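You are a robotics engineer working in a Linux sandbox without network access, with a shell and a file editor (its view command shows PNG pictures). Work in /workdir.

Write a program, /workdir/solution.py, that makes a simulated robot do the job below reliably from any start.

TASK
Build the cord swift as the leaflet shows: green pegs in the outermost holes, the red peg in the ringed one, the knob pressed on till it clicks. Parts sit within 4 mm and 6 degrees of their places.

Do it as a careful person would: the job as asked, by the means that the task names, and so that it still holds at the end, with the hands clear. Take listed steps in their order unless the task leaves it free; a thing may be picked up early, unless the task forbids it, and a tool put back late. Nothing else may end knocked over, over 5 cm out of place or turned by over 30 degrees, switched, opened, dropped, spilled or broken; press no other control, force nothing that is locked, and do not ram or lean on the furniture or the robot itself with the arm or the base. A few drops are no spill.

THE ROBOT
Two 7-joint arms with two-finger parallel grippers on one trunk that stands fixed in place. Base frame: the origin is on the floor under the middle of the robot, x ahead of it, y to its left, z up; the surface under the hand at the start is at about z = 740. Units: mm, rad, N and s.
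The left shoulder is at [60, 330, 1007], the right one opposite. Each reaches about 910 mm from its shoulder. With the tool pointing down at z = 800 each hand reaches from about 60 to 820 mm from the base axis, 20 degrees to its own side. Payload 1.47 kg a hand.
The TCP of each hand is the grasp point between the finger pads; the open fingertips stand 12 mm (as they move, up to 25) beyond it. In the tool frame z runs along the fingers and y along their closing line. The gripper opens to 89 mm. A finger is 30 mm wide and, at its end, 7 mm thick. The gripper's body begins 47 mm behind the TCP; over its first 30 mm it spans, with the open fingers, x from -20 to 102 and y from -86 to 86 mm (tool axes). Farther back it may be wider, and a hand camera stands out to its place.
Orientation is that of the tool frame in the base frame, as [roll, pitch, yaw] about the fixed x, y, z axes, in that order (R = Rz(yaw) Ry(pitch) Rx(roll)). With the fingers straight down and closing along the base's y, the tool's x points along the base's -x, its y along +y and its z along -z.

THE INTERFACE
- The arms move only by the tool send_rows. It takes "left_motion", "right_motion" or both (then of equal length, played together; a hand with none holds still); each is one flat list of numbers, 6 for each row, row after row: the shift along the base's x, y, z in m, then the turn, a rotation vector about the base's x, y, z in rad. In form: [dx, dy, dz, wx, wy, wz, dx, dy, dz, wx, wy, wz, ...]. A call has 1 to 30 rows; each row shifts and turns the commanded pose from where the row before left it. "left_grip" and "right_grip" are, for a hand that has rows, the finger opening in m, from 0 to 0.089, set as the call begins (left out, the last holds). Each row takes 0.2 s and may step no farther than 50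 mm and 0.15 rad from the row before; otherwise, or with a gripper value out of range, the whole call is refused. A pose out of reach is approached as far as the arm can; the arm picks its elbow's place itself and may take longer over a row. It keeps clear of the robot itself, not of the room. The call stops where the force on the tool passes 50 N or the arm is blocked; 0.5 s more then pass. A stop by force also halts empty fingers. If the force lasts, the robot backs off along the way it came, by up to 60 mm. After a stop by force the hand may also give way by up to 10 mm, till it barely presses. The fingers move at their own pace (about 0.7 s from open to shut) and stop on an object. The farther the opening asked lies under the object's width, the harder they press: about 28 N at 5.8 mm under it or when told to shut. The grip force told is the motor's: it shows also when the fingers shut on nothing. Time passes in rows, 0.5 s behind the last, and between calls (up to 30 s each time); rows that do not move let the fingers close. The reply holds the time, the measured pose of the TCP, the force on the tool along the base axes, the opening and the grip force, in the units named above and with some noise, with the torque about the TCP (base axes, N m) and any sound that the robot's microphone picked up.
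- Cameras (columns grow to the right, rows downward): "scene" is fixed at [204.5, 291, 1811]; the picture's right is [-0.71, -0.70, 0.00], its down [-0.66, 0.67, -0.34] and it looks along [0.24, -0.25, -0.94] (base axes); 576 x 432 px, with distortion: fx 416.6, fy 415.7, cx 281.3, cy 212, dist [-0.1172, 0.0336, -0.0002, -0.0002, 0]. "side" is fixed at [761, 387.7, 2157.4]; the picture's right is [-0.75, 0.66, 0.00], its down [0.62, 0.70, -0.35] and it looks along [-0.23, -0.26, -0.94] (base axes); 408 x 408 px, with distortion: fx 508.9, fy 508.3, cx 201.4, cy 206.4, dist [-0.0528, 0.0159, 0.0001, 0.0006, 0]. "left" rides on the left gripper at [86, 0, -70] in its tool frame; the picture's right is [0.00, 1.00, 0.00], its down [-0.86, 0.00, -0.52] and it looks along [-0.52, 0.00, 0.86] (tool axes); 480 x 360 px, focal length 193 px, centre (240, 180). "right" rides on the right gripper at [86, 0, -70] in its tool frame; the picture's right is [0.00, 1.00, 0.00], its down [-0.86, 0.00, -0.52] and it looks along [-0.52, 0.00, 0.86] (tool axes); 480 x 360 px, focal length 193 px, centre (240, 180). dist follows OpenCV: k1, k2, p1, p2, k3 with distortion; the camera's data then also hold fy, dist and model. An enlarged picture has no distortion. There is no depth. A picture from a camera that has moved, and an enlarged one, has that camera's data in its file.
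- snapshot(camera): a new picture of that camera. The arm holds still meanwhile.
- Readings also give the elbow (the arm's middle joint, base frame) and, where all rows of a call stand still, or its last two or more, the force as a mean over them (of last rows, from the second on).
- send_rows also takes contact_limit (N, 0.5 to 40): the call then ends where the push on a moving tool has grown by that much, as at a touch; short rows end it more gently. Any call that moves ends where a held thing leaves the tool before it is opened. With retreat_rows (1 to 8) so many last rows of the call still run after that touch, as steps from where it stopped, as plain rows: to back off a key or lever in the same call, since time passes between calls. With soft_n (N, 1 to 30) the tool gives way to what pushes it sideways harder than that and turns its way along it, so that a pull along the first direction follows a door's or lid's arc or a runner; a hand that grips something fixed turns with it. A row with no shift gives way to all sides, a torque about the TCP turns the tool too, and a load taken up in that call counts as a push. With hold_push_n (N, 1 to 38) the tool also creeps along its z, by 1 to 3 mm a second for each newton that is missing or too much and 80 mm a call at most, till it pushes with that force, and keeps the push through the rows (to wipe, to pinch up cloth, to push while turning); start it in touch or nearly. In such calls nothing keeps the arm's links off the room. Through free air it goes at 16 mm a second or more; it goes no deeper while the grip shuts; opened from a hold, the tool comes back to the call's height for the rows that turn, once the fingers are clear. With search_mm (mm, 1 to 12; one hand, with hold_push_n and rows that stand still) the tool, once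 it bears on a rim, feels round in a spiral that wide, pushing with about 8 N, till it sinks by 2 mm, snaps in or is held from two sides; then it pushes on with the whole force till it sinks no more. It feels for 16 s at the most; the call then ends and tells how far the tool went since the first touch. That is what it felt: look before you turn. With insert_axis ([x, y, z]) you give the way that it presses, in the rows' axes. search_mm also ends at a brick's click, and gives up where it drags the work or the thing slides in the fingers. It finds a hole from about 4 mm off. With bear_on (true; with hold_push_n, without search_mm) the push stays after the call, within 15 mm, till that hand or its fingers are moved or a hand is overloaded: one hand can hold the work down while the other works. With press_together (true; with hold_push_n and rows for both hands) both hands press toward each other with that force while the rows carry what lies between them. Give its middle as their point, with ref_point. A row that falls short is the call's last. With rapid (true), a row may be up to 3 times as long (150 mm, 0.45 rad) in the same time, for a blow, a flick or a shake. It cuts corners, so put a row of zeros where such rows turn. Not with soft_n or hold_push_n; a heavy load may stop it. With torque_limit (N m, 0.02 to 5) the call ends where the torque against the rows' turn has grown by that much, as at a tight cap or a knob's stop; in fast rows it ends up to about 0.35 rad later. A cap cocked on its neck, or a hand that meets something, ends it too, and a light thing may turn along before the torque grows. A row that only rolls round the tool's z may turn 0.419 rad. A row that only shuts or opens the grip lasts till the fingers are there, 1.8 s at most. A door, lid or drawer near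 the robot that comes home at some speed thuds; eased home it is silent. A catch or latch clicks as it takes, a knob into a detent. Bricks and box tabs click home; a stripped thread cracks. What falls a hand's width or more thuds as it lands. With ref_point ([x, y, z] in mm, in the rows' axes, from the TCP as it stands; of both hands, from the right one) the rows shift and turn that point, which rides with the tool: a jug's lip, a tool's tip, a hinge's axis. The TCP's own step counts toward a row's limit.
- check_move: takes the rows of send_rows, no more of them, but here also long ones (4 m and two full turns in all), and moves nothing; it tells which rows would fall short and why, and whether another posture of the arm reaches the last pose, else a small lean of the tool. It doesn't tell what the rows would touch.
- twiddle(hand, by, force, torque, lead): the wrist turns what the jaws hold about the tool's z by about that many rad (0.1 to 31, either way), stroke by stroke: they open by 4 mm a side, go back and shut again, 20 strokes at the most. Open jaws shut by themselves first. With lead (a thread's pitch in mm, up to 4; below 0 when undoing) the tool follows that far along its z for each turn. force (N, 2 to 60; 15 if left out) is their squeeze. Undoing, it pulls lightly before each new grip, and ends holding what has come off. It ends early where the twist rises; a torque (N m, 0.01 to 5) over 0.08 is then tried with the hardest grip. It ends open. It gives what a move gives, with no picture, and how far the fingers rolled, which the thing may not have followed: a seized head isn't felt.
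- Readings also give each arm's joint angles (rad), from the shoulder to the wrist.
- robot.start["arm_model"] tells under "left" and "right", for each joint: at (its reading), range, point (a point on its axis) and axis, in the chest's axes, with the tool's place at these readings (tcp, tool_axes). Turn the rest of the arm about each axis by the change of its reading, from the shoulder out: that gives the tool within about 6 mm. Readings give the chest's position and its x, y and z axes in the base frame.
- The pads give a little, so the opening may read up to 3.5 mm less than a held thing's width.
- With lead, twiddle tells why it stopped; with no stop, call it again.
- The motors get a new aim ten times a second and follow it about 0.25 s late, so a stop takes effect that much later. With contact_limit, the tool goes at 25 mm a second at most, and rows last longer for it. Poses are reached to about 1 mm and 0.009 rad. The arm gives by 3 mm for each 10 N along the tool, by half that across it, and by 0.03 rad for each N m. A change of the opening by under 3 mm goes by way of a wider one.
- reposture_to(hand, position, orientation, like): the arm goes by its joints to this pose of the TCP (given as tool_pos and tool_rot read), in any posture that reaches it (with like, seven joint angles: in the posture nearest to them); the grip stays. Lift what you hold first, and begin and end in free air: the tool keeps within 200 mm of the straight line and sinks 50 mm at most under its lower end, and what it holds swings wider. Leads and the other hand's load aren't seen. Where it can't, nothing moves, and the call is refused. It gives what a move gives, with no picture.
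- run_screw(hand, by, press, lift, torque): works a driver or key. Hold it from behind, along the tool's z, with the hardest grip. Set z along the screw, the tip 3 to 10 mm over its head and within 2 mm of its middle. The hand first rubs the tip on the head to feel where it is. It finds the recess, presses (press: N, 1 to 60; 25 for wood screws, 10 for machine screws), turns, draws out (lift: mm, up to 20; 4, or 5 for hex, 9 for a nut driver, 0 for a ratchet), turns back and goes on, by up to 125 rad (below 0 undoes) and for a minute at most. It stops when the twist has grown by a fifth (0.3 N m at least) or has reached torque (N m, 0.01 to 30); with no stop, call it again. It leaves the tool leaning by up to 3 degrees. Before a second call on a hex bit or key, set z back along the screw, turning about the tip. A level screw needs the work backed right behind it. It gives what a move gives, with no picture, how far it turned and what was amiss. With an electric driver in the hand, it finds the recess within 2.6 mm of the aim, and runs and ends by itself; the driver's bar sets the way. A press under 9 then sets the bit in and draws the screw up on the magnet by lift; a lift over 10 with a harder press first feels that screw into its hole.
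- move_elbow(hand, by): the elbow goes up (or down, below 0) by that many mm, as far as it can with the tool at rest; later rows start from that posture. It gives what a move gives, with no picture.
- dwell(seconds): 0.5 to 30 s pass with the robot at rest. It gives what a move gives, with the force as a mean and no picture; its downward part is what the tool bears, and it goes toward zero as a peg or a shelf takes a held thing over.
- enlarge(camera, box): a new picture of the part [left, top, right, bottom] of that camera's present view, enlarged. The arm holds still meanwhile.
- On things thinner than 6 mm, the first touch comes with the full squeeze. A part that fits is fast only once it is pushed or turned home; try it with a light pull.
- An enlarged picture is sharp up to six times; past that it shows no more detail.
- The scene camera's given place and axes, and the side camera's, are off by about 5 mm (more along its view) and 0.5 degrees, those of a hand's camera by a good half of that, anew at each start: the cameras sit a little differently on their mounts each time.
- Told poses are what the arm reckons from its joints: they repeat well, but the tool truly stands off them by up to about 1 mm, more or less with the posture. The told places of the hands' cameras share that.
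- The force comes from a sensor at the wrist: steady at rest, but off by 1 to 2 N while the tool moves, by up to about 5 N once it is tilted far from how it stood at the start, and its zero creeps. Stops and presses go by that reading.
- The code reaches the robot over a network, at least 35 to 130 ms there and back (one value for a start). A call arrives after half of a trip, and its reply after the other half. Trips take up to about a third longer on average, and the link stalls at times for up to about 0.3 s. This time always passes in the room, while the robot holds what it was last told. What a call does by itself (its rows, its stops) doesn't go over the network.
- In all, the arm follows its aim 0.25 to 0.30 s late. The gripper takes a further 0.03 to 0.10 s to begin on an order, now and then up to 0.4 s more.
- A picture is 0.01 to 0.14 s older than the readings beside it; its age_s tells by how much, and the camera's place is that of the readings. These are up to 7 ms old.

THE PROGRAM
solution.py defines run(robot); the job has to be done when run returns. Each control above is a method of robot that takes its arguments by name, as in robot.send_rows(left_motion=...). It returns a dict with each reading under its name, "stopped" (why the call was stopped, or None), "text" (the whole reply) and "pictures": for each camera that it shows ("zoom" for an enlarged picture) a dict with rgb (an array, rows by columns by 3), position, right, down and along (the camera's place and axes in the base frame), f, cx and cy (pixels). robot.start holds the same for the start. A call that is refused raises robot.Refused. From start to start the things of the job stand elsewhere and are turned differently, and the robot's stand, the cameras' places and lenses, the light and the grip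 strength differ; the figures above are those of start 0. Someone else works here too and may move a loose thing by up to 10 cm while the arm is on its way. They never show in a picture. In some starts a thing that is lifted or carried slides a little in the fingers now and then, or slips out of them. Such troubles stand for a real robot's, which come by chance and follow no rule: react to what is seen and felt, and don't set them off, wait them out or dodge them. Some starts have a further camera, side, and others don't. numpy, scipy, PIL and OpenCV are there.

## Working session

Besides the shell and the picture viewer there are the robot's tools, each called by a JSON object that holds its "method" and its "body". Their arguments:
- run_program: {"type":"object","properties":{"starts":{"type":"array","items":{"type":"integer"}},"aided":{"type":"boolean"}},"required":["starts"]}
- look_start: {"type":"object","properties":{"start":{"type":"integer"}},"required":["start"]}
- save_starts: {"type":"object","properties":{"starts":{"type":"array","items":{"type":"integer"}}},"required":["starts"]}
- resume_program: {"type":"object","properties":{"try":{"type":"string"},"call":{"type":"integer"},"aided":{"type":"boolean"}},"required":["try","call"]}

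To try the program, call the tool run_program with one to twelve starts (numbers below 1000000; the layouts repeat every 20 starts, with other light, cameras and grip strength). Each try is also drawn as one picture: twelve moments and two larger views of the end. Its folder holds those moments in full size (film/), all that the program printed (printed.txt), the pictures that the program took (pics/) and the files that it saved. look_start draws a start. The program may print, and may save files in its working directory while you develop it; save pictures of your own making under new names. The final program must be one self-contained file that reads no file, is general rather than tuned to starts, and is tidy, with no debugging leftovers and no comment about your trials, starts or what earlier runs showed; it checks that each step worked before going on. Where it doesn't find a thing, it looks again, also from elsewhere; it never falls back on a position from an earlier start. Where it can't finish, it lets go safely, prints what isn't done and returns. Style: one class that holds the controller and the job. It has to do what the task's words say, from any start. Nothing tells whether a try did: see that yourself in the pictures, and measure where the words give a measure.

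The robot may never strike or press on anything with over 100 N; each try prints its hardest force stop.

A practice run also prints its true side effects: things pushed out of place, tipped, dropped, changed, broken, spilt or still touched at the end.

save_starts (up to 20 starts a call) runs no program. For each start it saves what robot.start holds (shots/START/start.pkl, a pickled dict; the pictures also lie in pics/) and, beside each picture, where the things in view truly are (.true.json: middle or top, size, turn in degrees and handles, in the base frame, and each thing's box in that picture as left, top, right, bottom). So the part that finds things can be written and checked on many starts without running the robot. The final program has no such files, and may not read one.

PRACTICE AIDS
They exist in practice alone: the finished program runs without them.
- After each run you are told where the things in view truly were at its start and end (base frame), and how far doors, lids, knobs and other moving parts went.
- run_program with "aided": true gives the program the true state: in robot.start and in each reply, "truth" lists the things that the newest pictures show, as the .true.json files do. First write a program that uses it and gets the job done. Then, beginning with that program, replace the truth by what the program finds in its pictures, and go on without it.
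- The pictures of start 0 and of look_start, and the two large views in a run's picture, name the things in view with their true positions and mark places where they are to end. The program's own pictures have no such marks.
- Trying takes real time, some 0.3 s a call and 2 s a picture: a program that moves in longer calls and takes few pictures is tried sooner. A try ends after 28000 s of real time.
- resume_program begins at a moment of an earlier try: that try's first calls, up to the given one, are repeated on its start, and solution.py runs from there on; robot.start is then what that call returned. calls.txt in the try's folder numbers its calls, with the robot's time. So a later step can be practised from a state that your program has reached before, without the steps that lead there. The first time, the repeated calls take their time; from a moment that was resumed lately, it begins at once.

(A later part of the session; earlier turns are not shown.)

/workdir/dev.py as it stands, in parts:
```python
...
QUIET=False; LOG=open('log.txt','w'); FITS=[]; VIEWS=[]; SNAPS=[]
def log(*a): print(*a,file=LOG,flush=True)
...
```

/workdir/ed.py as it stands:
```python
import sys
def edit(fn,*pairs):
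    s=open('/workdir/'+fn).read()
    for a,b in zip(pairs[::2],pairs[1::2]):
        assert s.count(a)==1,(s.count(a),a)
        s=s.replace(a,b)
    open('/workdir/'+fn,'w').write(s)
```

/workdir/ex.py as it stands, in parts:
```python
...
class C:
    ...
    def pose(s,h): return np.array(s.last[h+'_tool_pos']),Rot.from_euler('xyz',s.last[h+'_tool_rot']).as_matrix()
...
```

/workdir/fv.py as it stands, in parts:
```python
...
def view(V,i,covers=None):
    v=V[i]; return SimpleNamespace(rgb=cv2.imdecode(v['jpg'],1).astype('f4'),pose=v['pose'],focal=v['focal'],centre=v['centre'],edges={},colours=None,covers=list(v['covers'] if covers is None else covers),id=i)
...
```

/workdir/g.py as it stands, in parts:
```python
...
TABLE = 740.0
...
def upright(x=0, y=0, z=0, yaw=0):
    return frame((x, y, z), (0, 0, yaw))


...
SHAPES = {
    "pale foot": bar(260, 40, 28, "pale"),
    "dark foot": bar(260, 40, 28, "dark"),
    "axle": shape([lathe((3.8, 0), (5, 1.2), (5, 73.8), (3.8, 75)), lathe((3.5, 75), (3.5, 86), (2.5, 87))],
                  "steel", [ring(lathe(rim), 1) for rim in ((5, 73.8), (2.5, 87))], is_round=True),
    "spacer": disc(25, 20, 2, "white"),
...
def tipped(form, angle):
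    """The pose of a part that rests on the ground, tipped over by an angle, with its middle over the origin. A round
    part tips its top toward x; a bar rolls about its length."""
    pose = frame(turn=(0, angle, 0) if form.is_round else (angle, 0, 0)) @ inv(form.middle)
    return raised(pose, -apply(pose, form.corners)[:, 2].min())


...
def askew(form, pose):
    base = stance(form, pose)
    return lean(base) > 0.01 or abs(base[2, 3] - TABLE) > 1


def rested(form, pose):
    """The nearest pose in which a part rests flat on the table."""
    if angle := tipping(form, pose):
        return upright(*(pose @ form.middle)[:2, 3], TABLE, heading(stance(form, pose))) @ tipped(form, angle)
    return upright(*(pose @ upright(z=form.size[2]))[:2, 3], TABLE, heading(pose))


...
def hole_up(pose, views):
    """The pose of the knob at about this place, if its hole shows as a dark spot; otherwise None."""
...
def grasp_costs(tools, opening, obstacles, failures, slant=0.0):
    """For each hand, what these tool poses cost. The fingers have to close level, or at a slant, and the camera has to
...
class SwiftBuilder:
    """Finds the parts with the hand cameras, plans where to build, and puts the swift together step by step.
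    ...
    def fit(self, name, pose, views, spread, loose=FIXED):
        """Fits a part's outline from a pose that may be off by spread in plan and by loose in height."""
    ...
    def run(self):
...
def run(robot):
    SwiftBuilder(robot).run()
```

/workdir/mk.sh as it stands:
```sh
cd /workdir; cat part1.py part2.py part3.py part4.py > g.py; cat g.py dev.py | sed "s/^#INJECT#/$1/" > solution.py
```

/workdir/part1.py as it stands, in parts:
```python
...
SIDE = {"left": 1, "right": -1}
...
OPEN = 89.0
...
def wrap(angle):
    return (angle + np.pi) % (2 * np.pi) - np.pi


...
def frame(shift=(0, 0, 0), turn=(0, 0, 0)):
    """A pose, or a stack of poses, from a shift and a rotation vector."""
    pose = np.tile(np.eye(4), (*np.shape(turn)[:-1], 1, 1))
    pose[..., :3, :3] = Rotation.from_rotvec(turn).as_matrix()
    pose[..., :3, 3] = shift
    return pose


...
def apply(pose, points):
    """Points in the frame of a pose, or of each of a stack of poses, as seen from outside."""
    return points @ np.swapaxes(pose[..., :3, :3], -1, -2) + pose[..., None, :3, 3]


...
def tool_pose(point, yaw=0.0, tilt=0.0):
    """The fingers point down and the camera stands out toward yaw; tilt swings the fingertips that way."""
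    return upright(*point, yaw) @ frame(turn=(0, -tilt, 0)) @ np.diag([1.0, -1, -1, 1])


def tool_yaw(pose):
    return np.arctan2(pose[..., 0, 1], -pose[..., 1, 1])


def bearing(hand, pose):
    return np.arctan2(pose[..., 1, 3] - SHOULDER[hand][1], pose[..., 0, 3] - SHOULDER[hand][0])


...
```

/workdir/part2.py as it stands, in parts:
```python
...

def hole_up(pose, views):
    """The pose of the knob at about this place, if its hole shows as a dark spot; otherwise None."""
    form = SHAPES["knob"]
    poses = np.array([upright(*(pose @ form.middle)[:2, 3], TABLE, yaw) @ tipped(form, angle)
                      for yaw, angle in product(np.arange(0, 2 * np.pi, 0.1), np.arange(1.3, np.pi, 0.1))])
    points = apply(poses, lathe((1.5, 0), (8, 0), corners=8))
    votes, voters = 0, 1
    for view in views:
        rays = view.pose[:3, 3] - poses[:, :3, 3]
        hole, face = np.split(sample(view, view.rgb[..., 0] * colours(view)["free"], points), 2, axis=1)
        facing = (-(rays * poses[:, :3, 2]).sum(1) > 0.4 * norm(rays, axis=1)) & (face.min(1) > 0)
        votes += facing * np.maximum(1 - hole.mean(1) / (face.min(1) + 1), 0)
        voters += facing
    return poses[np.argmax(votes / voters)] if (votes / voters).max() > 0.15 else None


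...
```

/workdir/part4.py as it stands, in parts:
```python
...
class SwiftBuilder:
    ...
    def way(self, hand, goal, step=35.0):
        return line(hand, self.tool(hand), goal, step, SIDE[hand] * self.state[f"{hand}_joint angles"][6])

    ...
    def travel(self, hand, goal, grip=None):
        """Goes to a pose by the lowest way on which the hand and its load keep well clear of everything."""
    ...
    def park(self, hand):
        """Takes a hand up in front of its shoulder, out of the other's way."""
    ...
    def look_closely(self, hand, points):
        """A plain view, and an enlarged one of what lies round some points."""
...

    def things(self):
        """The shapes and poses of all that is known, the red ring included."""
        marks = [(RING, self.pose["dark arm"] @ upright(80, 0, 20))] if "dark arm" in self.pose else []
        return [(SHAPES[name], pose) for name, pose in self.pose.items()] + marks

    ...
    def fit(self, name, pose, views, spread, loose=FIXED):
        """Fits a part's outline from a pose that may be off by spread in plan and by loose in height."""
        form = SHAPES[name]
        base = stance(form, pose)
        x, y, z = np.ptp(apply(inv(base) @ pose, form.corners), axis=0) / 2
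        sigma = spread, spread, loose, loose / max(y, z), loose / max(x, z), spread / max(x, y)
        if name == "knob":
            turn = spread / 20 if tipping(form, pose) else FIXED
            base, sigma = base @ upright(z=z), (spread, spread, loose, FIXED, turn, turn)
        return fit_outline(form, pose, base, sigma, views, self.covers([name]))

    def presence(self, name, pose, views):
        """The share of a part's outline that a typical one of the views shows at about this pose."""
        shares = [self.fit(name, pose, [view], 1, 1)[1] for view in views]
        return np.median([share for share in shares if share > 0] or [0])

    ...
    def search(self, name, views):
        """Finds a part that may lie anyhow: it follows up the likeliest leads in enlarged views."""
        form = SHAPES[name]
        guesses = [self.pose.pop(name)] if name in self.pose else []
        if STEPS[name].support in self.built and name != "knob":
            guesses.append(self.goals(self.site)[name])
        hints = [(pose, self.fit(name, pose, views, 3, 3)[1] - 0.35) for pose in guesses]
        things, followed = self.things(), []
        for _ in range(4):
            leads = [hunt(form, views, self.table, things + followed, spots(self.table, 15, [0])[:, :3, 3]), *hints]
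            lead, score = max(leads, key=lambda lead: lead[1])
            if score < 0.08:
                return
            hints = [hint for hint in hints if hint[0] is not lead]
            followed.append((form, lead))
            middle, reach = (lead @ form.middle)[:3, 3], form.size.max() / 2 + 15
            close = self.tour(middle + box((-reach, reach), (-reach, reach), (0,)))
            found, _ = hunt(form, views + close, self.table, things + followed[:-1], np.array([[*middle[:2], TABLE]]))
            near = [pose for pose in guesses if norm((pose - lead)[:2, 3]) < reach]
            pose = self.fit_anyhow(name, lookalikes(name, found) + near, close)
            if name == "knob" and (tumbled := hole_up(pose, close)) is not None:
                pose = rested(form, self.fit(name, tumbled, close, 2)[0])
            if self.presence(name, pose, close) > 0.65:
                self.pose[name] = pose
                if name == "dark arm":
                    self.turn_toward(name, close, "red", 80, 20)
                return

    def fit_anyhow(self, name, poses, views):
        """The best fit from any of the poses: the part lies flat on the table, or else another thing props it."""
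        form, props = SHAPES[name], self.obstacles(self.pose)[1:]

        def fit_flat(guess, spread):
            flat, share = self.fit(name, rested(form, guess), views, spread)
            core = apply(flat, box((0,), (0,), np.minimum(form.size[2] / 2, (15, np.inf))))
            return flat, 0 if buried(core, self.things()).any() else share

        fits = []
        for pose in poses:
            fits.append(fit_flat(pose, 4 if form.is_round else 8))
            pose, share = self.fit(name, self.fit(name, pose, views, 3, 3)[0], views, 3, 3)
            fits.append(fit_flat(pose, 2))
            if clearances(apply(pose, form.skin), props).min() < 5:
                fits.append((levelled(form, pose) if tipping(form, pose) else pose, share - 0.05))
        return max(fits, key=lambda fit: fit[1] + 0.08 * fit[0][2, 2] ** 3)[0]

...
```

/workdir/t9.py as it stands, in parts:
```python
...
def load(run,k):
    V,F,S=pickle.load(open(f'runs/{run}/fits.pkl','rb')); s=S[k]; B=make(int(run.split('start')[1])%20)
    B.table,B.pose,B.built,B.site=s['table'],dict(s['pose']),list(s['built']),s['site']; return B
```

View /workdir/v/a.png

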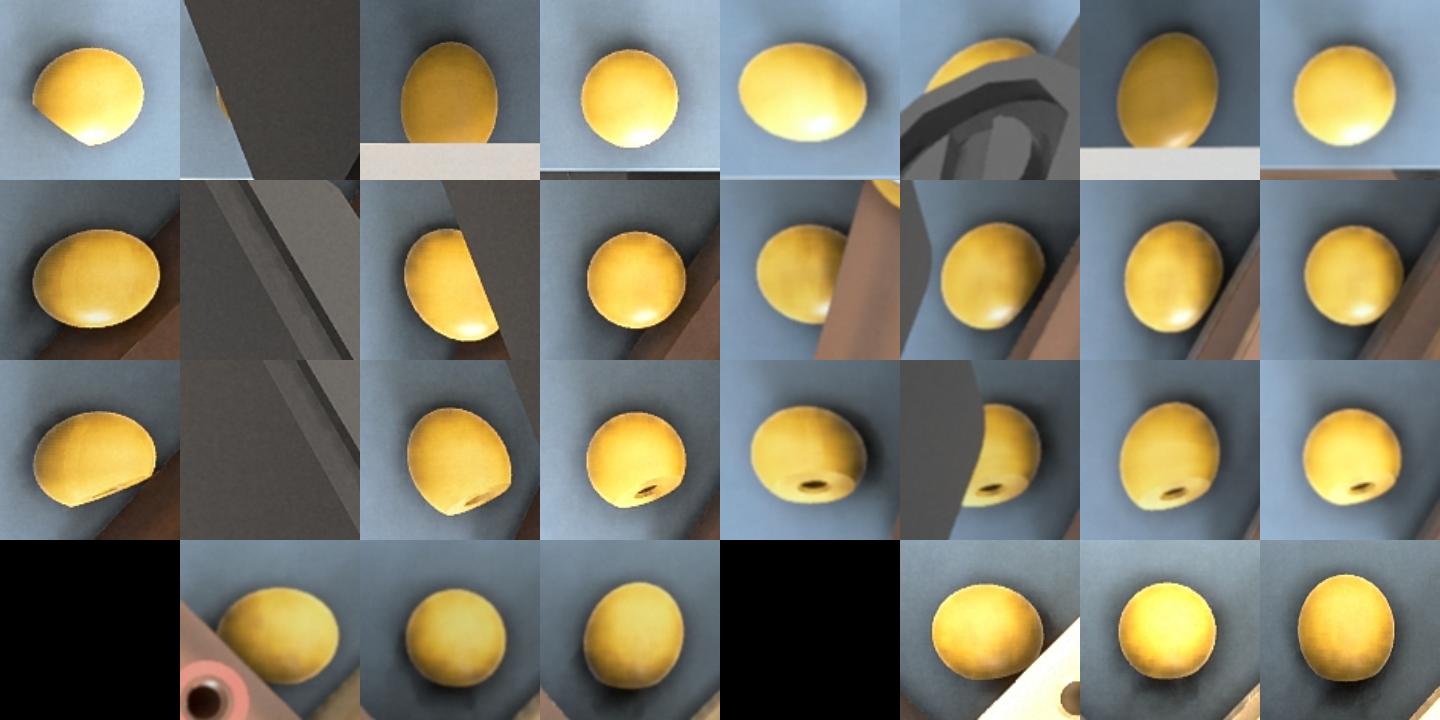

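```bash
cd /workdir; cat > q28.py <<'EOF'
import pickle,time,numpy as np,g
from g import *
np.set_printoptions(precision=2,suppress=True,linewidth=200)
form=SHAPES['knob']
for o in pickle.load(open('/tmp/knobs.pkl','rb')):
    B=SwiftBuilder(SimpleNamespace(start={})); B.table,B.pose=o['table'],o['pose']; B.pose.pop('knob',None); close=o['close']
    c=np.array(o['truth']['centre'])+(1,-2,0)
    t=time.time()
    p=upright(*c)@inv(form.middle)
    p,s=B.fit('knob',B.fit('knob',p,close,3,3)[0],close,3,3)
    m=(p@form.middle)[:3,3]
    h=hole_up(p,close)
    line=f"{o['run']} {o['k']} tilt {o['truth']['tilt']} h={m[2]-TABLE:.1f} s={s:.2f} off={(np.array(o['truth']['centre'])-m).round(1)} hole={None if h is None else h[:3,2].round(2)}"
    if h is None and m[2]-TABLE>13.5:
        fits=[B.fit('knob',upright(*m[:2],TABLE,y)@tipped(form,a),close,1) for y in np.arange(12)*np.pi/6 for a in (1.1,1.5)]
        fits.sort(key=lambda f:-f[1])
        line+=' '+' '.join(f'{f[0][:3,2].round(1)}{f[1]:.3f}' for f in fits[:3])+f' med {fits[12][1]:.3f}'
    print(line,f'{time.time()-t:.1f}s',flush=True)
EOF
python3 q28.py
```

```text
036_start627 5 tilt 84 h=18.1 s=0.55 off=[ 0.7 -1.5 -2.1] hole=None [ 0.  -1.   0.2]0.490 [-0.5 -0.8  0.4]0.481 [ 0.8 -0.5  0.1]0.478 med 0.405 4.8s
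036_start627 7 tilt 75 h=18.3 s=0.63 off=[ 1.2 -1.8 -2.3] hole=None [0.  0.9 0.5]0.543 [-0.4  0.8  0.5]0.500 [ 0.  -0.9  0.4]0.477 med 0.435 4.5s
036_start627 9 tilt 75 h=16.2 s=0.72 off=[ 2.2  0.9 -0.2] hole=None [0.4 0.8 0.4]0.719 [ 0.9 -0.   0.4]0.708 [0.8 0.5 0.5]0.705 med 0.668 4.6s
036_start627 13 tilt 75 h=17.0 s=0.72 off=[ 1.3  0.8 -1. ] hole=None [ 0.4 -0.8  0.5]0.683 [ 0.9 -0.   0.5]0.676 [0.  0.9 0.4]0.672 med 0.631 4.5s
036_start627 21 tilt 128 h=16.7 s=0.69 off=[ 1.6  0.3 -2.7] hole=[ 0.65  0.36 -0.67] 1.7s
036_start627 23 tilt 128 h=17.0 s=0.69 off=[ 1.7  0.5 -3. ] hole=[ 0.65  0.36 -0.67] 1.8s
036_start627 25 tilt 128 h=17.1 s=0.69 off=[ 1.7 -0.2 -3.1] hole=[ 0.69  0.29 -0.67] 1.9s
036_start627 27 tilt 159 h=18.5 s=0.59 off=[-0.5  0.6 -5.5] hole=[ 0.09  0.32 -0.94] 2.0s
036_start628 6 tilt 0 h=14.1 s=0.60 off=[-1.4  0.9 -0.1] hole=None [ 0.5 -0.8  0.5]0.593 [-0.8 -0.4  0.5]0.593 [0.5 0.8 0.4]0.581 med 0.541 4.5s
036_start628 8 tilt 61 h=19.0 s=0.56 off=[ 0.5 -0.7 -2. ] hole=None [-0.8 -0.5  0.4]0.545 [-0.9 -0.5  0.1]0.542 [-1.   0.   0.1]0.537 med 0.494 4.5s
036_start628 11 tilt 61 h=19.2 s=0.50 off=[ 0.7 -0.5 -2.2] hole=None [-0.8 -0.5  0.4]0.476 [-0.5 -0.8  0.4]0.476 [0.4 0.8 0.4]0.474 med 0.432 5.3s
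036_start628 13 tilt 159 h=18.8 s=0.46 off=[-1.5 -1.3 -5.8] hole=[ 0.16 -0.3  -0.94] 1.9s
036_start628 15 tilt 134 h=16.4 s=0.48 off=[ 0.2 -0.8 -3.4] hole=[-0.01 -0.68 -0.74] 1.8s
036_start628 17 tilt 0 h=14.9 s=0.46 off=[-1.   1.6 -0.9] hole=None [-0.8 -0.5  0.5]0.481 [-0.8 -0.5  0.1]0.454 [-0. -1.  0.]0.452 med 0.436 4.4s
036_start623 3 tilt 0 h=11.0 s=0.54 off=[ 1.5 -0.2  3. ] hole=None 1.8s
035_start601 3 tilt 0 h=14.4 s=0.60 off=[ 0.4  0.1 -0.4] hole=None [0.9 0.  0.5]0.548 [-0.4 -0.8  0.5]0.535 [ 0.4 -0.8  0.5]0.531 med 0.483 4.7s
029_start414 1 tilt 134 h=21.0 s=0.48 off=[ 0.5 -3.6 -8. ] hole=[ 0.19 -0.48 -0.86] 1.8s
```

```bash
cd /workdir; grep -n "FITS\|def \|SNAP" dev.py | head -40; grep -h -A3 "^TAKE knob" runs/03[2-6]*/log.txt | grep -E "fit#|truth" | sed 's/truth yellow ball knob//; s/  */ /g' | awk '{printf "%s", $0; if ($0 ~ /fit#/) print ""}' | sed -E 's/^ *\[[^]]*\] [-0-9.]+ ([0-9]+) \[[^]]*\]/tilt \1/; s/ r=.*mid=/ /' | cut -c1-70 | awk '{print $2,$5}' | sort | tr '\n' ';'
```

```text
8:QUIET=False; LOG=open('log.txt','w'); FITS=[]; VIEWS=[]; SNAPS=[]
9:def log(*a): print(*a,file=LOG,flush=True)
12:def fit_outline(form,pose,basis,sigma,views,covers,*a,**k):
17:    log(f'    fit#{len(FITS)} {name} q={q:.2f} d={D[:3,3].round(1)} r={np.degrees(Rotation.from_matrix(D[:3,:3]).as_rotvec()).round(1)} mid={(Q@form.middle)[:3,3].round(1)} yaw={np.degrees(heading(Q)):.1f} lean={np.degrees(lean(Q)):.0f}')
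18:    FITS.append(dict(name=name,form=form if name=='other' else None,pose=pose,basis=basis,sigma=sigma,views=[(v.id,list(v.covers)) for v in views],covers=covers,out=Q,share=q))
21:def hunt(form,*a,**k):
24:    def __init__(s,robot): s.r=robot; s.n=0; s.start=robot.start; s.Refused=robot.Refused; s.truth=None; s.ey=0
25:    def __getattr__(s,name):
26:        def call(**k):
37:    def st(s,h): return f"#{s.robot.n} t={s.state['clock']} {h[0]} p={s.tool(h)[:3,3]} F={np.array(s.state[h+'_ft_force'])} w={s.width(h)}"
38:    def truths(s,n,near=None):
41:    def look(s,h,part=None):
47:    def send(s,h,path,grip=None,**k):
60:    def mind_elbow(s,h):
63:    def grab(s,n,g):
71:    def leave(s,*a,**k):
73:    def survey(s,*a,**k):
75:        SNAPS.append(dict(tag='survey',table=s.table,pose=dict(s.pose),built=list(s.built),site=s.site,view=len(VIEWS),call=s.robot.n)); return r
76:    def search(s,n,views):
77:        log('SEARCH',n,f'#{s.robot.n} snap {len(SNAPS)}'); SNAPS.append(dict(tag=n,table=s.table,pose=dict(s.pose),built=list(s.built),site=s.site,view=len(VIEWS),views=[v.id for v in views],call=s.robot.n))
81:    def advance(s,n):
84:    def work(s):
88:    def presence(s,n,p,v):
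90:    def fit_anyhow(s,*a):
92:    def rake(s,n):
94:    def put_aside(s,n):
96:    def press(s,goal):
100:def run(robot):
107:        pickle.dump((VIEWS,FITS,SNAPS),open('fits.pkl','wb'))
0 q=0.00;0 q=0.85;0 q=0.87;0 q=0.91;0 q=0.94;0 q=0.95;0 q=0.95;0 q=0.96;0 q=0.97;0 q=0.97;0 q=0.97;0 q=0.97;0 q=0.97;0 q=0.97;0 q=0.98;0 q=0.98;0 q=0.98;0 q=0.98;0 q=0.98;0 q=0.99;0 q=0.99;0 q=1.00;0 q=1.00;0 q=1.00;0 q=1.00;128 q=0.58;128 q=0.59;128 q=0.69;133 q=1.00;134 q=0.96;159 q=0.81;75 q=0.56;75 q=0.94;75 q=0.96;75 q=0.99;75 q=1.00;75 q=1.00;75 q=1.00;84 q=0.50;84 q=0.51;
```

```bash
cd /workdir; cat > q29.py <<'EOF'
import sys,pickle,time,glob,numpy as np,g,fv
from g import *
from multiprocessing import Pool
np.set_printoptions(precision=2,suppress=True,linewidth=200)
form=SHAPES['knob']
def job(run):
    V,F,S=fv.load(run); out=[]
    for k,f in enumerate(F):
        if f['name']=='knob' and len(f['views'])==2 and f['sigma'][0]==3:
            views=[fv.view(V,i,c) for i,c in f['views']]
            B=SwiftBuilder(SimpleNamespace(start={})); B.covers=lambda w=():f['covers']
            tr=[t for t in V[f['views'][0][0]]['truth'] or [] if 'knob' in t['name']]
            pose=f['pose']; t=time.time()
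            c=(pose@form.middle)[:2,3]
            if askew(form,pose): pose=rested(form,pose)
            p0,s0=B.fit('knob',pose,views,3); p1,s1=B.fit('knob',upright(*c,TABLE),views,3)
            fits=sorted([B.fit('knob',upright(*c,TABLE,y)@tipped(form,a),views,3) for y in np.arange(8)*np.pi/4 for a in (1.2,2.0)],key=lambda f:-f[1])
            out.append(f"{run[-13:]} {k} tilt {tr[0]['tilt'] if tr else '?'} as {pose[:3,2].round(1)} {s0:.2f} up {s1:.2f} | "+' '.join(f'{f[0][:3,2].round(1)}{f[1]:.2f}' for f in fits[:3])+f' {time.time()-t:.0f}s')
    return out
if __name__=='__main__':
    with Pool(2) as p:
        for o in p.imap(job,sys.argv[1:]): print('\n'.join(o),flush=True)
EOF
python3 q29.py 036_start627 036_start628 036_start623 036_start622 035_start601 035_start602 035_start603 035_start604 2>&1 | sed 's/  */ /g'
```

```text
036_start627 114 tilt 84 as [ 0. -0. 1.] 0.50 up 0.50 | [ 0.8 -0.6 -0.3]0.95 [ 0.9 -0.1 -0.3]0.80 [ 1. -0. 0.3]0.80 3s
036_start627 152 tilt 84 as [-0. -0. 1.] 0.51 up 0.50 | [ 0.9 -0.5 0.1]0.98 [ 0.8 -0.5 0.2]0.88 [0.7 0.8 0.1]0.79 3s
036_start627 158 tilt 75 as [ 0. -0. 1.] 0.56 up 0.56 | [0.9 0. 0.4]0.99 [ 1. -0.1 0.1]0.98 [0.7 0.6 0.5]0.98 3s
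036_start627 164 tilt 75 as [ 0. -0. 1.] 0.96 up 0.96 | [ 0.9 -0.1 0.5]1.00 [ 0.9 0. -0.4]1.00 [0.6 0.7 0.3]1.00 2s
036_start627 197 tilt 75 as [0. 0. 1.] 0.97 up 0.97 | [ 0.9 -0. 0.4]1.00 [0. 0.9 0.4]1.00 [-0.9 0. 0.3]1.00 2s
036_start627 230 tilt 75 as [ 0. -0. 1.] 0.82 up 0.82 | [0.7 0.7 0.3]0.99 [-0.7 -0.7 0.3]0.99 [-0.1 -1. 0.1]0.99 2s
036_start627 264 tilt 75 as [0. 0. 1.] 0.86 up 0.86 | [ 0.6 0.7 -0.4]1.00 [-0.9 0. 0.3]1.00 [-0. 0.9 0.4]0.99 3s
036_start627 297 tilt 75 as [0. 0. 1.] 1.00 up 1.00 | [-1. 0.1 0.3]1.00 [ 0.6 -0.7 0.3]0.99 [-0.7 0.5 0.4]0.94 3s
036_start627 330 tilt 75 as [ 0. -0. 1.] 0.82 up 0.82 | [-1. 0. 0.3]0.99 [ 0.6 -0.6 0.5]0.97 [ 0. 0.9 -0.3]0.95 3s
036_start627 363 tilt 128 as [ 0. -0. 1.] 0.59 up 0.58 | [ 0.1 -1. 0.1]0.94 [ 0.6 -0.7 0.4]0.94 [0.2 0.8 0.6]0.94 3s
036_start627 396 tilt 128 as [0. 0. 1.] 0.58 up 0.58 | [0.1 0.8 0.6]0.92 [ 0.9 -0.1 0.5]0.90 [0.5 0.5 0.7]0.89 3s
036_start627 430 tilt 128 as [ 0.7 0.3 -0.7] 0.69 up 0.81 | [0.1 0.8 0.6]0.88 [-0. -0.9 0.3]0.87 [-0.7 -0.6 0.4]0.83 3s
036_start628 109 tilt 0 as [-0. 0. 1.] 0.96 up 0.96 | [-0. 1. 0.3]0.64 [ 0. -0.8 0.5]0.60 [0.7 0.7 0.2]0.58 3s
036_start628 132 tilt 159 as [ 0.2 -0.1 -1. ] 0.81 up 0.71 | [ 0.7 -0.6 0.4]0.96 [-0.6 -0. 0.8]0.95 [0.7 0.6 0.4]0.94 3s
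036_start628 140 tilt 134 as [ 0.1 -0.6 -0.8] 0.96 up 0.54 | [ 0. -0.9 -0.4]0.96 [-0.6 -0.7 0.3]0.76 [-0.7 -0.1 0.7]0.75 3s
036_start628 148 tilt 133 as [-0.2 -0.7 -0.7] 1.00 up 0.59 | [ 0. -0.9 -0.5]0.84 [-0.7 -0.7 -0.4]0.83 [ 0.6 -0.5 0.6]0.83 4s
036_start628 155 tilt 0 as [-0. 0. 1.] 0.99 up 0.99 | [ 0.8 -0.6 -0.1]0.73 [-0. -0.9 0.3]0.69 [0.6 0.8 0.3]0.68 3s
036_start623 98 tilt 0 as [ 0. -0. 1.] 1.00 up 1.00 | [ 0.1 -0.9 0.3]0.65 [-0.4 -0.6 0.7]0.64 [-0. 0.9 0.4]0.61 3s
036_start623 104 tilt 0 as [-0. 0. 1.] 0.97 up 0.97 | [ 0.8 -0.7 0. ]0.68 [-0. 0.9 0.4]0.67 [-0.4 -0.6 0.7]0.62 3s
036_start622 19 tilt 0 as [0. 0. 1.] 0.95 up 0.95 | [0.6 0.7 0.3]0.77 [0. 0.8 0.6]0.74 [ 0. 1. -0.3]0.68 3s
036_start622 89 tilt 0 as [0. 0. 1.] 0.97 up 0.97 | [0. 0.9 0.5]0.73 [0.6 0.7 0.2]0.68 [ 0.9 0.1 -0.5]0.67 3s
035_start601 96 tilt 0 as [0. 0. 1.] 0.97 up 0.97 | [-0.6 0.7 0.5]0.64 [-1. -0. 0.1]0.62 [-1. 0.1 -0.1]0.61 3s
035_start601 102 tilt 0 as [ 0. -0. 1.] 0.98 up 0.98 | [ 0.6 0.8 -0.2]0.61 [ 0.9 -0.1 0.3]0.59 [ 0.1 -1. 0.2]0.58 2s
multiprocessing.pool.RemoteTraceback: 
"""
Traceback (most recent call last):
 File "/workdir/q29.py", line 7, in job
 V,F,S=fv.load(run); out=[]
 ~~~~~~~^^^^^
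 File "/workdir/fv.py", line 6, in load
 d=glob.glob(f'runs/{run}')[0] if not run.startswith('runs') else run
 ~~~~~~~~~~~~~~~~~~~~~~~~^^^
IndexError: list index out of range
"""

The above exception was the direct cause of the following exception:

Traceback (most recent call last):
 File "/workdir/q29.py", line 22, in <module>
 for o in p.imap(job,sys.argv[1:]): print('\n'.join(o),flush=True)
 ~~~~~~^^^^^^^^^^^^^^^^^^
IndexError: list index out of range
```

```bash
cd /workdir; cat part3.py; sed -n 14,60p part1.py; cat rs.py
```

```text
# ---------------------------------------------------------------- reach and clearance

def obstacle(faces, pose):
    """The planes round a thing in the base frame; it counts as solid down to the floor."""
    planes = faces @ inv(pose)
    return np.delete(planes, np.argmin(planes[:, 2]), axis=0)


def clearances(points, obstacles):
    """For each set of points, its least distance from each obstacle."""
    if points.size > 500000:
        return np.concatenate([clearances(half, obstacles) for half in np.array_split(points, 2)])
    planes, points = np.float32(obstacles).transpose(1, 0, 2), np.float32(points)
    return reduce(np.maximum, (points @ plane[:, :3].T + plane[:, 3] for plane in planes)).min(-2)


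def crowding(points, obstacles, radius=0):
    """For each set of points or balls, a cost for coming near the obstacles; infinite where it may touch one."""
    gaps = clearances(points + (0, 0, 3), obstacles) - radius
    return np.where(gaps < 1.5, np.inf, np.maximum(25 - gaps, 0) ** 2 / 150 + np.maximum(4 - gaps, 0) ** 2).sum(-1)


def posture(hand, poses):
    """How an arm with its elbow up takes tool poses: the flange and the wrist as seen from the shoulder, the way that
    the forearm points, and the way from the wrist to the flange."""
    axis = poses[..., :3, 2]
    flange = poses[..., :3, 3] - 247 * axis - SHOULDER[hand]
    forearm = unit(flange * (1, 1, 0))
    for _ in range(3):
        offset = unit(forearm - dot(forearm, axis) * axis)
        wrist = flange - 76 * offset
        reach = norm(wrist, axis=-1, keepdims=True)
        corner = np.arccos(np.clip((reach**2 + 351**2 - 298**2) / (2 * 351 * reach), -1, 1))
        slope = np.arcsin(wrist[..., 2:] / reach) - corner - 0.22
        forearm = unit(wrist * (1, 1, 0)) * np.cos(slope) + np.sin(slope) * (0, 0, 1)
    return flange, wrist, forearm, offset


def arm_crowding(hand, poses, obstacles):
    """The crowding of the wrist and the forearm, taken as rows of balls; the wrist's housing may stand out below."""
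    flange, wrist, forearm, offset = (way[..., None, :] for way in posture(hand, poses))
    axis = poses[..., None, :3, 2]
    hinge = np.cross(offset, axis)
    along, across = np.split(box((15, -35, -85, -135), (-40, 0, 40), (0,))[:, :2], 2, axis=1)
    balls = [wrist + along * forearm + (across - 50 * hinge[..., 2:]) * hinge, flange + np.c_[-30:91:30] * axis]
    return crowding(np.concatenate(balls, -2) + SHOULDER[hand], obstacles, 52)


def strain(hand, poses, leeway=0):
    """How awkward tool poses are for an arm; infinite where it can't take them, or where they come too near the
    other, parked arm. With leeway, the limits are a little wider."""
    flange, wrist, forearm, offset = posture(hand, poses)
    axis, outward, reach = poses[..., :3, 2], unit(flange * (1, 1, 0)), norm(wrist, axis=-1, keepdims=True)
    bend = np.arccos(dot(forearm, axis))
    twist = np.abs(np.arctan2(dot(offset, poses[..., :3, 1]), dot(offset, poses[..., :3, 0])))
    beside = np.array([flange, flange + 100 * axis]) + SHOULDER[hand] - PARK[hand] * (1, -1, 1)
    apart = np.hypot(np.maximum(beside[..., :1] - 60, 0), np.maximum(beside[..., 1:2] * SIDE[hand], 0)).min(0)
    cost = (np.maximum(np.abs(reach - 395) - 195, 0) / 30) ** 2 + (np.maximum(0.7 - bend, 0) / 0.3) ** 2 + twist**2 / 4
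    possible = ((np.abs(reach - 395) < 245 + 5 * leeway) & (bend > 0.28 - 0.08 * leeway) & (twist < 2.2 + 0.6 * leeway)
                & (dot(offset, outward) > 0.2 - 0.2 * leeway) & (apart > 150 - 15 * leeway))
    return np.where(possible, cost + (np.maximum(220 - apart, 0) / 40) ** 2, np.inf)[..., 0]


@cache
def hand_skin(width):
    """Points all over the gripper and its camera, in the tool frame."""
    behind = [box((76, 106), (-14, 14), (-100, -68)), box((-58, -27), (-18, 18), (-122, -85)),
              box((-42, 42), (-52, 52), (-135, -110))]
    return np.vstack([box_skin(solid) for solid in gripper_solids(width) + behind])


def pinch(x, height, tilt, width):
    """The tool pose that grips a part of that width at x, with the fingers' lowest point at a height."""
    back = 13 * np.clip(tilt / 0.6, -1, 1)
    drop = (13 - abs(back)) * abs(np.sin(tilt)) + 3.4 * (1 - np.cos(tilt))
    return tool_pose((x, 0, height + drop), 0, tilt) @ frame((back, 0, -finger_tip(width)))


def grasps_standing(name, size):
    """Tool poses on an upright part, each with its cost."""
    length, width, height = size
    if SHAPES[name].is_round:
        offsets = {0: 0, -7: 5} if width > 20 else {0: 0}
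    else:
        offsets = {x: (x / 35) ** 2 + 1.5 * (x > 0) for x in np.outer((0, 20, 44, 56, 70, 90, 110, 140), (1, -1)).flat
                   if abs(x) <= length / 2 - 15}
    return [(pinch(x, STEPS[name].fingers + up, tilt, width), offsets[x] + max(3 * tilt, -8 * tilt) + up / 4)
            for x, tilt, up in product(offsets, (-0.3, 0, 0.15, 0.3, 0.45, 0.6, 0.8), (0, 12) if height > 50 else (0,))]


def grasps_lying(name, size):
    """Tool poses on a part that is tipped over, in the level frame under it, each with its cost. All but the rods are
    held by the very fingertips, so that they can be turned close to the table."""
    length, width, height = size
    tilts = (-0.5, -0.25, 0, 0.3, 0.55, 0.8, 1.05)
    if name in IN_BLOCK:
        offsets = np.linspace(8 - length / 2, length / 2 - 8, 2 * int(length / 28) + 1)
        return [(pinch(x, level, tilt, width), 1 + abs(tilt) + (x / 35) ** 2 + (level > 0))
                for x, tilt, level in product(offsets, tilts, (-8, 0.5))]
    if SHAPES[name].is_round:
        return [(tool_pose((0, 0, width / 2), 0, tilt) @ frame((x, 0, 6 - finger_tip(width))), abs(tilt) + x / 3)
                for x, tilt in product((0, 6), (-0.6, *tilts))]
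    return [(pinch(x, height - 9, tilt, width), (x / 35) ** 2 + 5 * tilt)
            for x, tilt in product((-70, -40, 40, 70), (0, 0.3))]


@cache
def grasps(name, angle):
    """Tool poses on a part that is tipped by an angle, by kind of grasp and by turn that leaves the part looking the
    same; the kinds' costs; and the part's width between the fingers."""
    form = SHAPES[name]
    rest = tipped(form, angle)
    size = np.ptp(apply(rest, form.corners), axis=0).round()
    kinds = grasps_standing(name, size) if angle == 0 else [
        (inv(rest) @ upright(yaw=end) @ pose, cost) for pose, cost in grasps_lying(name, size) for end in (0, np.pi)]
    turns = np.array([upright(yaw=yaw) for yaw in np.arange(0, 2 * np.pi, np.pi / 12 if form.is_round else np.pi)])
    poses, costs = zip(*kinds)
    return turns @ np.array(poses)[:, None], np.array(costs), size[1]


def grasp_costs(tools, opening, obstacles, failures, slant=0.0):
    """For each hand, what these tool poses cost. The fingers have to close level, or at a slant, and the camera has to
    stay high; poses near one at which the hand has failed cost more."""
    costs = np.array([np.maximum(strain(hand, tools), strain(hand, raised(tools, 1.5 * HOVER))) for hand in SIDE])
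    roll = np.abs(np.abs(tools[..., 2, 1]) - slant)
    lookout = tools[..., 2, :3] @ CAMERA
    costs += np.where((roll < 0.35) & (lookout > -15), 30 * roll**2 + (np.minimum(lookout - 40, 0) / 25) ** 2, np.inf)
    for hand, pose in failures:
        costs[list(SIDE).index(hand)] += 8 * np.exp(-(((tools - pose) * (1, 1, 1, 0.015)) ** 2).sum((-1, -2)))
    usable = np.isfinite(costs).any(0)
    if usable.any():
        near = obstacles[clearances(tools[usable][:, :3, 3] * (1, 1, 0), obstacles) < 330]
        costs[:, usable] += np.concatenate([crowding(apply(some, hand_skin(opening)), near)
                                            for some in np.array_split(tools[usable], usable.sum() // 50 + 1)])
        costs[:, usable] += [arm_crowding(hand, tools[usable], obstacles) for hand in SIDE]
    return costs


def line(hand, start, end, step=35.0, twist=0.0):
    """Tool poses along a straight line, turning the way round that keeps the wrist off its stops."""
    first = bearing(hand, start) + twist + wrap(tool_yaw(start) - bearing(hand, start) - twist)
    last = bearing(hand, end) + wrap(tool_yaw(end) - bearing(hand, end))
    slant = upright(yaw=-first) @ start
    swing = rotation_between(slant, upright(yaw=-last) @ end)
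    slant[:3, 3] = 0
    count = int(max(norm((end - start)[:3, 3]) / step, np.hypot(last - first, norm(swing)) / 0.12)) + 1
    return [upright(*(start + (end - start) * t)[:3, 3], first + (last - first) * t) @ frame(turn=swing * t) @ slant
            for t in np.arange(1, count + 1) / count]


def spots(table, spacing, turns):
    """Upright poses all over the table."""
    xs, ys = (np.arange(-size / 2 + 30, size / 2 - 30, spacing) for size in table.size)
    grid = np.array(list(product(xs, ys, turns)))
    return table.pose @ frame(grid * (1, 1, 0), grid * (0, 0, 1))


def plan(name, poses):
    """Points round a thing, let down to the floor so that only distances to the sides count."""
    return apply(poses, SHAPES[name].rim) * (1, 1, 0) + (0, 0, TABLE - 60)


def before(name, poses):
    """Those of the poses whose parts go on before this one."""
    earlier = list(STEPS)[:list(STEPS).index(name)]
    return {part: pose for part, pose in poses.items() if part in earlier}

QUARTER = np.pi / 2
TABLE = 740.0
SIDE = {"left": 1, "right": -1}
SHOULDER = {hand: np.array([60.0, 330.0 * side, 1007.0]) for hand, side in SIDE.items()}
PARK = {hand: np.array([370.0, 315.0 * side, 1220.0]) for hand, side in SIDE.items()}
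PARKED_JOINTS = [0.05, -0.42, 0, 1.71, 0, 1.86, 0.05]
CAMERA = np.array([86.0, 0, -70])  # in the tool frame
OPEN = 89.0
HOVER = 60.0  # how high over a grasp the hand looks
ROOM = 28.0  # how far a loose part has to lie from the swift
ROLL = 0.87  # how far a bar is rolled to make it fall onto its next face
TOPPLE = 0.7  # how far a round part may lean and still fall back onto its underside
PATIENCE = 12  # how many moves one step of the leaflet may take
ROUNDS = 30  # how often the table may be surveyed
FIXED = 1e-4  # the spread of what a fit is not to change


# ---------------------------------------------------------------- geometry

def wrap(angle):
    return (angle + np.pi) % (2 * np.pi) - np.pi


def unit(vectors):
    return vectors / norm(vectors, axis=-1, keepdims=True)


def dot(a, b):
    return (a * b).sum(-1, keepdims=True)


def frame(shift=(0, 0, 0), turn=(0, 0, 0)):
    """A pose, or a stack of poses, from a shift and a rotation vector."""
    pose = np.tile(np.eye(4), (*np.shape(turn)[:-1], 1, 1))
    pose[..., :3, :3] = Rotation.from_rotvec(turn).as_matrix()
    pose[..., :3, 3] = shift
    return pose


def upright(x=0, y=0, z=0, yaw=0):
    return frame((x, y, z), (0, 0, yaw))


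def raised(pose, by):
    return upright(z=by) @ pose

# rs.py RUN_startN SNAPINDEX : builds a resume harness with the state of that snapshot
import sys,pickle,base64,subprocess,types
import numpy as np
subprocess.run(['sh','mk.sh']+sys.argv[3:4])
V,F,S=pickle.load(open(f'runs/{sys.argv[1]}/fits.pkl','rb'))
if sys.argv[2]=='?':
    for i,s in enumerate(S): print(i,s['tag'],s['call'],len(s['built']))
    sys.exit()
s=S[int(sys.argv[2])]
st=dict(table=(s['table'].pose.tolist(),list(map(float,s['table'].size))),pose={k:v.tolist() for k,v in s['pose'].items()},built=s['built'],site=None if s['site'] is None else s['site'].tolist())
open('solution.py','a').write(f'''
STATE={st!r}
_init=Dev.__init__
def init(s,robot):
    _init(s,robot); s.table=SimpleNamespace(pose=np.array(STATE['table'][0]),size=np.array(STATE['table'][1]))
    s.pose={{k:np.array(v) for k,v in STATE['pose'].items()}}; s.built=list(STATE['built']); s.site=STATE['site'] and np.array(STATE['site'])
    s.clicked='knob' in s.built; s.handled={{{s['tag']!r}}}
    for h in SIDE: s.park(h)
    for h in SIDE: s.calibrate(h); s.park(h)
Dev.__init__=init
''')
print(s['tag'],s['call'],s['built'])
```

```bash
cd /workdir; python3 - <<'EOF'
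from ed import edit
edit('part2.py','''def hole_up(pose, views):
    """The pose of the knob at about this place, if its hole shows as a dark spot; otherwise None."""
    form = SHAPES["knob"]
    poses = np.array([upright(*(pose @ form.middle)[:2, 3], TABLE, yaw) @ tipped(form, angle)
                      for yaw, angle in product(np.arange(0, 2 * np.pi, 0.1), np.arange(1.3, np.pi, 0.1))])
''','''def tumbles(place, angles, step):
    """The poses of the knob lying at a place, tipped over by any of the angles in any direction."""
    return np.array([upright(*place[:2], TABLE, yaw) @ tipped(SHAPES["knob"], angle)
                     for yaw, angle in product(np.arange(0, 2 * np.pi, step), angles)])


def hole_up(place, views):
    """The pose of the knob at a place, if its hole shows as a dark spot; otherwise None."""
    poses = tumbles(place, np.arange(1.3, np.pi, 0.1), 0.1)
''')
edit('part4.py','''            if name == "knob" and (tumbled := hole_up(pose, close)) is not None:
                pose = rested(form, self.fit(name, tumbled, close, 2)[0])
            if self.presence(name, pose, close) > 0.65:
                self.pose[name] = pose
''','''            if name == "knob":
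                pose = self.fit(name, pose, close, 3, 3)[0]
            if self.presence(name, pose, close) > 0.65:
                self.pose[name] = self.inspect_knob(pose, close) if name == "knob" else pose
''','''    def fit_anyhow(self, name, poses, views):
''','''    def inspect_knob(self, pose, far_views):
        """How the knob lies: the height of its ball tells whether it has tumbled, and its hole or flat which way."""
        form = SHAPES["knob"]
        pose = frame((pose @ form.middle)[:3, 3]) @ inv(form.middle)
        views = self.circle(apply(pose, form.corners)) or far_views
        for spread in (3, 1.5):
            pose = self.fit("knob", pose, views, spread, spread)[0]
        middle = (pose @ form.middle)[:3, 3]
        if middle[2] > TABLE + 22:
            return pose
        if (tumbled := hole_up(middle, views)) is None:
            if middle[2] < TABLE + 13.5:
                return rested(form, pose)
            tumbled = max(tumbles(middle, (1.1, 1.5), np.pi / 6),
                          key=lambda guess: sum(self.fit("knob", guess, [view], 0.7, 0.7)[1] for view in views))
        return rested(form, self.fit("knob", tumbled, views, 2)[0])

    def fit_anyhow(self, name, poses, views):
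''','''    def things(self):
''','''    def circle(self, points):
        """Enlarged views of what lies round some points, from close by and from all sides that a hand can get to."""
        obstacles, stations, views = self.obstacles(self.pose), {hand: [] for hand in SIDE}, []
        for yaw in np.arange(6) * np.pi / 3:
            hovers = np.array([upright(*points.mean(0), yaw) @ tool_pose((up / 2, 0, 75 + up)) for up in (0, 40, 80)])
            costs = grasp_costs(hovers, OPEN, obstacles, self.failures) + (0, 2, 4)
            i, level = np.unravel_index(np.argmin(costs), costs.shape)
            if costs[i, level] < 20:
                stations[list(SIDE)[i]].append(hovers[level])
        for hand, hovers in stations.items():
            for hover in sorted(hovers, key=lambda hover: wrap(tool_yaw(hover) - bearing(hand, hover))):
                self.travel(hand, hover, OPEN)
                views.append(self.look_closely(hand, points)[1])
            self.park(hand)
        return views

    def things(self):
''')
edit('part1.py','PATIENCE = 12','PATIENCE = 15')
EOF
grep -n "def tool_pose" -A12 part1.py; grep -n "def bearing" -A6 part1.py; sed -n 76,100p dev.py; python3 rs.py 036_start627 '?'; python3 rs.py 036_start628 '?'
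```

```text
84:def tool_pose(point, yaw=0.0, tilt=0.0):
85-    """The fingers point down and the camera stands out toward yaw; tilt swings the fingertips that way."""
86-    return upright(*point, yaw) @ frame(turn=(0, -tilt, 0)) @ np.diag([1.0, -1, -1, 1])
87-
88-
89-def tool_yaw(pose):
90-    return np.arctan2(pose[..., 0, 1], -pose[..., 1, 1])
91-
92-
93-def bearing(hand, pose):
94-    return np.arctan2(pose[..., 1, 3] - SHOULDER[hand][1], pose[..., 0, 3] - SHOULDER[hand][0])
95-
96-
93:def bearing(hand, pose):
94-    return np.arctan2(pose[..., 1, 3] - SHOULDER[hand][1], pose[..., 0, 3] - SHOULDER[hand][0])
95-
96-
97-def box(xs, ys, zs):
98-    return np.array(list(product(xs, ys, zs)), float)
99-
    def search(s,n,views):
        log('SEARCH',n,f'#{s.robot.n} snap {len(SNAPS)}'); SNAPS.append(dict(tag=n,table=s.table,pose=dict(s.pose),built=list(s.built),site=s.site,view=len(VIEWS),views=[v.id for v in views],call=s.robot.n))
        super().search(n,views); s.truths(n)
        if n in s.pose: Q=s.pose[n]; log('  FOUND',n,(Q@SHAPES[n].middle)[:3,3],Q[:3,2],round(np.degrees(lean(Q))))
        else: log('  NOTFOUND',n)
    def advance(s,n):
        try: return super().advance(n)
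        except RuntimeError as e: log('TROUBLE',repr(e),f'#{s.robot.n}'); raise
    def work(s):
        try: return super().work()
        except RuntimeError: raise
        except Exception: log('BUG',traceback.format_exc()); raise
    def presence(s,n,p,v):
        global QUIET; QUIET=True; r=super().presence(n,p,v); QUIET=False; log('    presence',n,round(r,2),round(v[0].focal)); return r
    def fit_anyhow(s,*a):
        global QUIET; QUIET=True; r=super().fit_anyhow(*a); QUIET=False; return r
    def rake(s,n):
        log('RAKE',n,f'#{s.robot.n}'); return super().rake(n)
    def put_aside(s,n):
        log('ASIDE',n,round(np.degrees(tipping(SHAPES[n],s.pose[n]))),f'#{s.robot.n}'); return super().put_aside(n)
    def press(s,goal):
        r=super().press(goal)
        if s.held.name=='knob': log('    knob pressed',r,s.clicked,(s.tool(s.held.hand)-goal)[:3,3])
        return r
def run(robot):
0 survey 36 0
1 dark foot 111 0
2 survey 137 0
3 collar 313 6
4 survey 339 6
5 knob 455 7
6 survey 481 7
7 knob 513 7
8 survey 539 7
9 knob 578 7
10 survey 604 7
11 knob 689 7
12 survey 715 7
13 knob 804 7
14 survey 830 7
15 knob 915 7
16 survey 941 7
17 knob 1031 7
18 survey 1057 7
19 knob 1140 7
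20 survey 1166 7
21 knob 1255 7
22 survey 1281 7
23 knob 1365 7
24 survey 1391 7
25 knob 1489 7
26 survey 1515 7
27 knob 1558 7
28 survey 1602 7
0 survey 39 0
1 spacer 150 3
2 survey 176 3
3 pale arm 234 4
4 survey 260 4
5 pale arm 302 4
6 knob 438 7
7 survey 464 7
8 knob 492 7
9 knob 543 7
10 survey 569 7
11 knob 594 7
12 survey 620 7
13 knob 645 7
14 survey 671 7
15 knob 716 7
16 knob 782 7
17 knob 851 7
18 green peg 4 1019 11
19 survey 1045 11
20 survey 1147 13
```

```bash
cd /workdir; python3 - <<'EOF'
from ed import edit
edit('dev.py','''    def rake(s,n):''','''    def inspect_knob(s,*a):
        global QUIET; QUIET=True; n=len(FITS); r=super().inspect_knob(*a); QUIET=False; log('  INSPECT',f'#{s.robot.n}',[(f['out']@SHAPES['knob'].middle)[:3,3].round(1) for f in FITS[n:n+2]],r[:3,2].round(2)); return r
    def circle(s,p):
        r=super().circle(p); log('  CIRCLE',[v.id for v in r]); return r
    def rake(s,n):''')
EOF
sed -n 12,20p dev.py; python3 rs.py 036_start627 5
```

```text
def fit_outline(form,pose,basis,sigma,views,covers,*a,**k):
    t=time.process_time(); r=_fit(form,pose,basis,sigma,views,covers,*a,**k); Q,q=r[:2]
    if QUIET: return r
    name=next((n for n,f in SHAPES.items() if f is form),'other')
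    D=inv(basis)@Q@inv(pose)@basis
    log(f'    fit#{len(FITS)} {name} q={q:.2f} d={D[:3,3].round(1)} r={np.degrees(Rotation.from_matrix(D[:3,:3]).as_rotvec()).round(1)} mid={(Q@form.middle)[:3,3].round(1)} yaw={np.degrees(heading(Q)):.1f} lean={np.degrees(lean(Q)):.0f}')
    FITS.append(dict(name=name,form=form if name=='other' else None,pose=pose,basis=basis,sigma=sigma,views=[(v.id,list(v.covers)) for v in views],covers=covers,out=Q,share=q))
    return r
_hunt=hunt
knob 455 ['pale foot', 'dark foot', 'axle', 'spacer', 'pale arm', 'dark arm', 'collar']
```

{"method": "resume_program", "body": {"try": "036_start627", "call": 455, "aided": true}}

```text
start 627: the program ran to its end; ended at 1133 s after 408 calls; force stops 0; side effects: none; picture: runs/037_start627/film.png
truly, at the start (base frame, mm): pale swift foot middle [613.0, 0.0, 754.0], turned 66.0 degrees; dark swift foot middle [501.0, 221.0, 754.0], turned -1.0 degrees; white spacer middle [486.0, -149.0, 750.0], turned -80.0 degrees; pale swift arm middle [568.0, 334.0, 750.0], turned 170.0 degrees; dark swift arm middle [679.0, -262.0, 750.0], turned 8.0 degrees; long green peg middle [514.0, -367.0, 803.0], turned -115.0 degrees; long green peg middle [558.0, -388.0, 803.0], turned -115.0 degrees; long green peg middle [644.0, -429.0, 803.0], turned -115.0 degrees; long green peg middle [688.0, -450.0, 803.0], turned -115.0 degrees; short red peg middle [601.0, -408.0, 778.0], turned -115.0 degrees; brass collar middle [492.0, 23.0, 745.0], turned 40.0 degrees; steel axle middle [731.0, -470.0, 792.0], turned -115.0 degrees; yellow ball knob middle [406.0, 85.0, 754.0], turned 83.0 degrees; peg block middle [623.0, -419.0, 754.0], turned -25.0 degrees
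truly, at the end (base frame, mm): pale swift foot middle [512.0, -126.0, 754.0], turned 60.0 degrees; dark swift foot middle [512.0, -127.0, 754.0], turned -30.0 degrees; white spacer middle [512.0, -126.0, 778.0], turned -122.0 degrees; pale swift arm middle [511.0, -126.0, 798.0], turned 62.0 degrees; dark swift arm middle [511.0, -126.0, 798.0], turned -27.0 degrees; long green peg middle [437.0, -268.0, 849.0], turned -77.0 degrees; long green peg middle [585.0, 16.0, 849.0], turned -49.0 degrees; long green peg middle [653.0, -200.0, 849.0], turned -61.0 degrees; long green peg middle [369.0, -52.0, 849.0], turned -66.0 degrees; short red peg middle [582.0, -163.0, 824.0], turned -114.0 degrees; brass collar middle [511.0, -126.0, 813.0], turned -53.0 degrees; steel axle middle [511.0, -126.0, 787.0], turned -64.0 degrees; yellow ball knob middle [510.0, -126.0, 833.0], turned 58.0 degrees
The swift is built.
```

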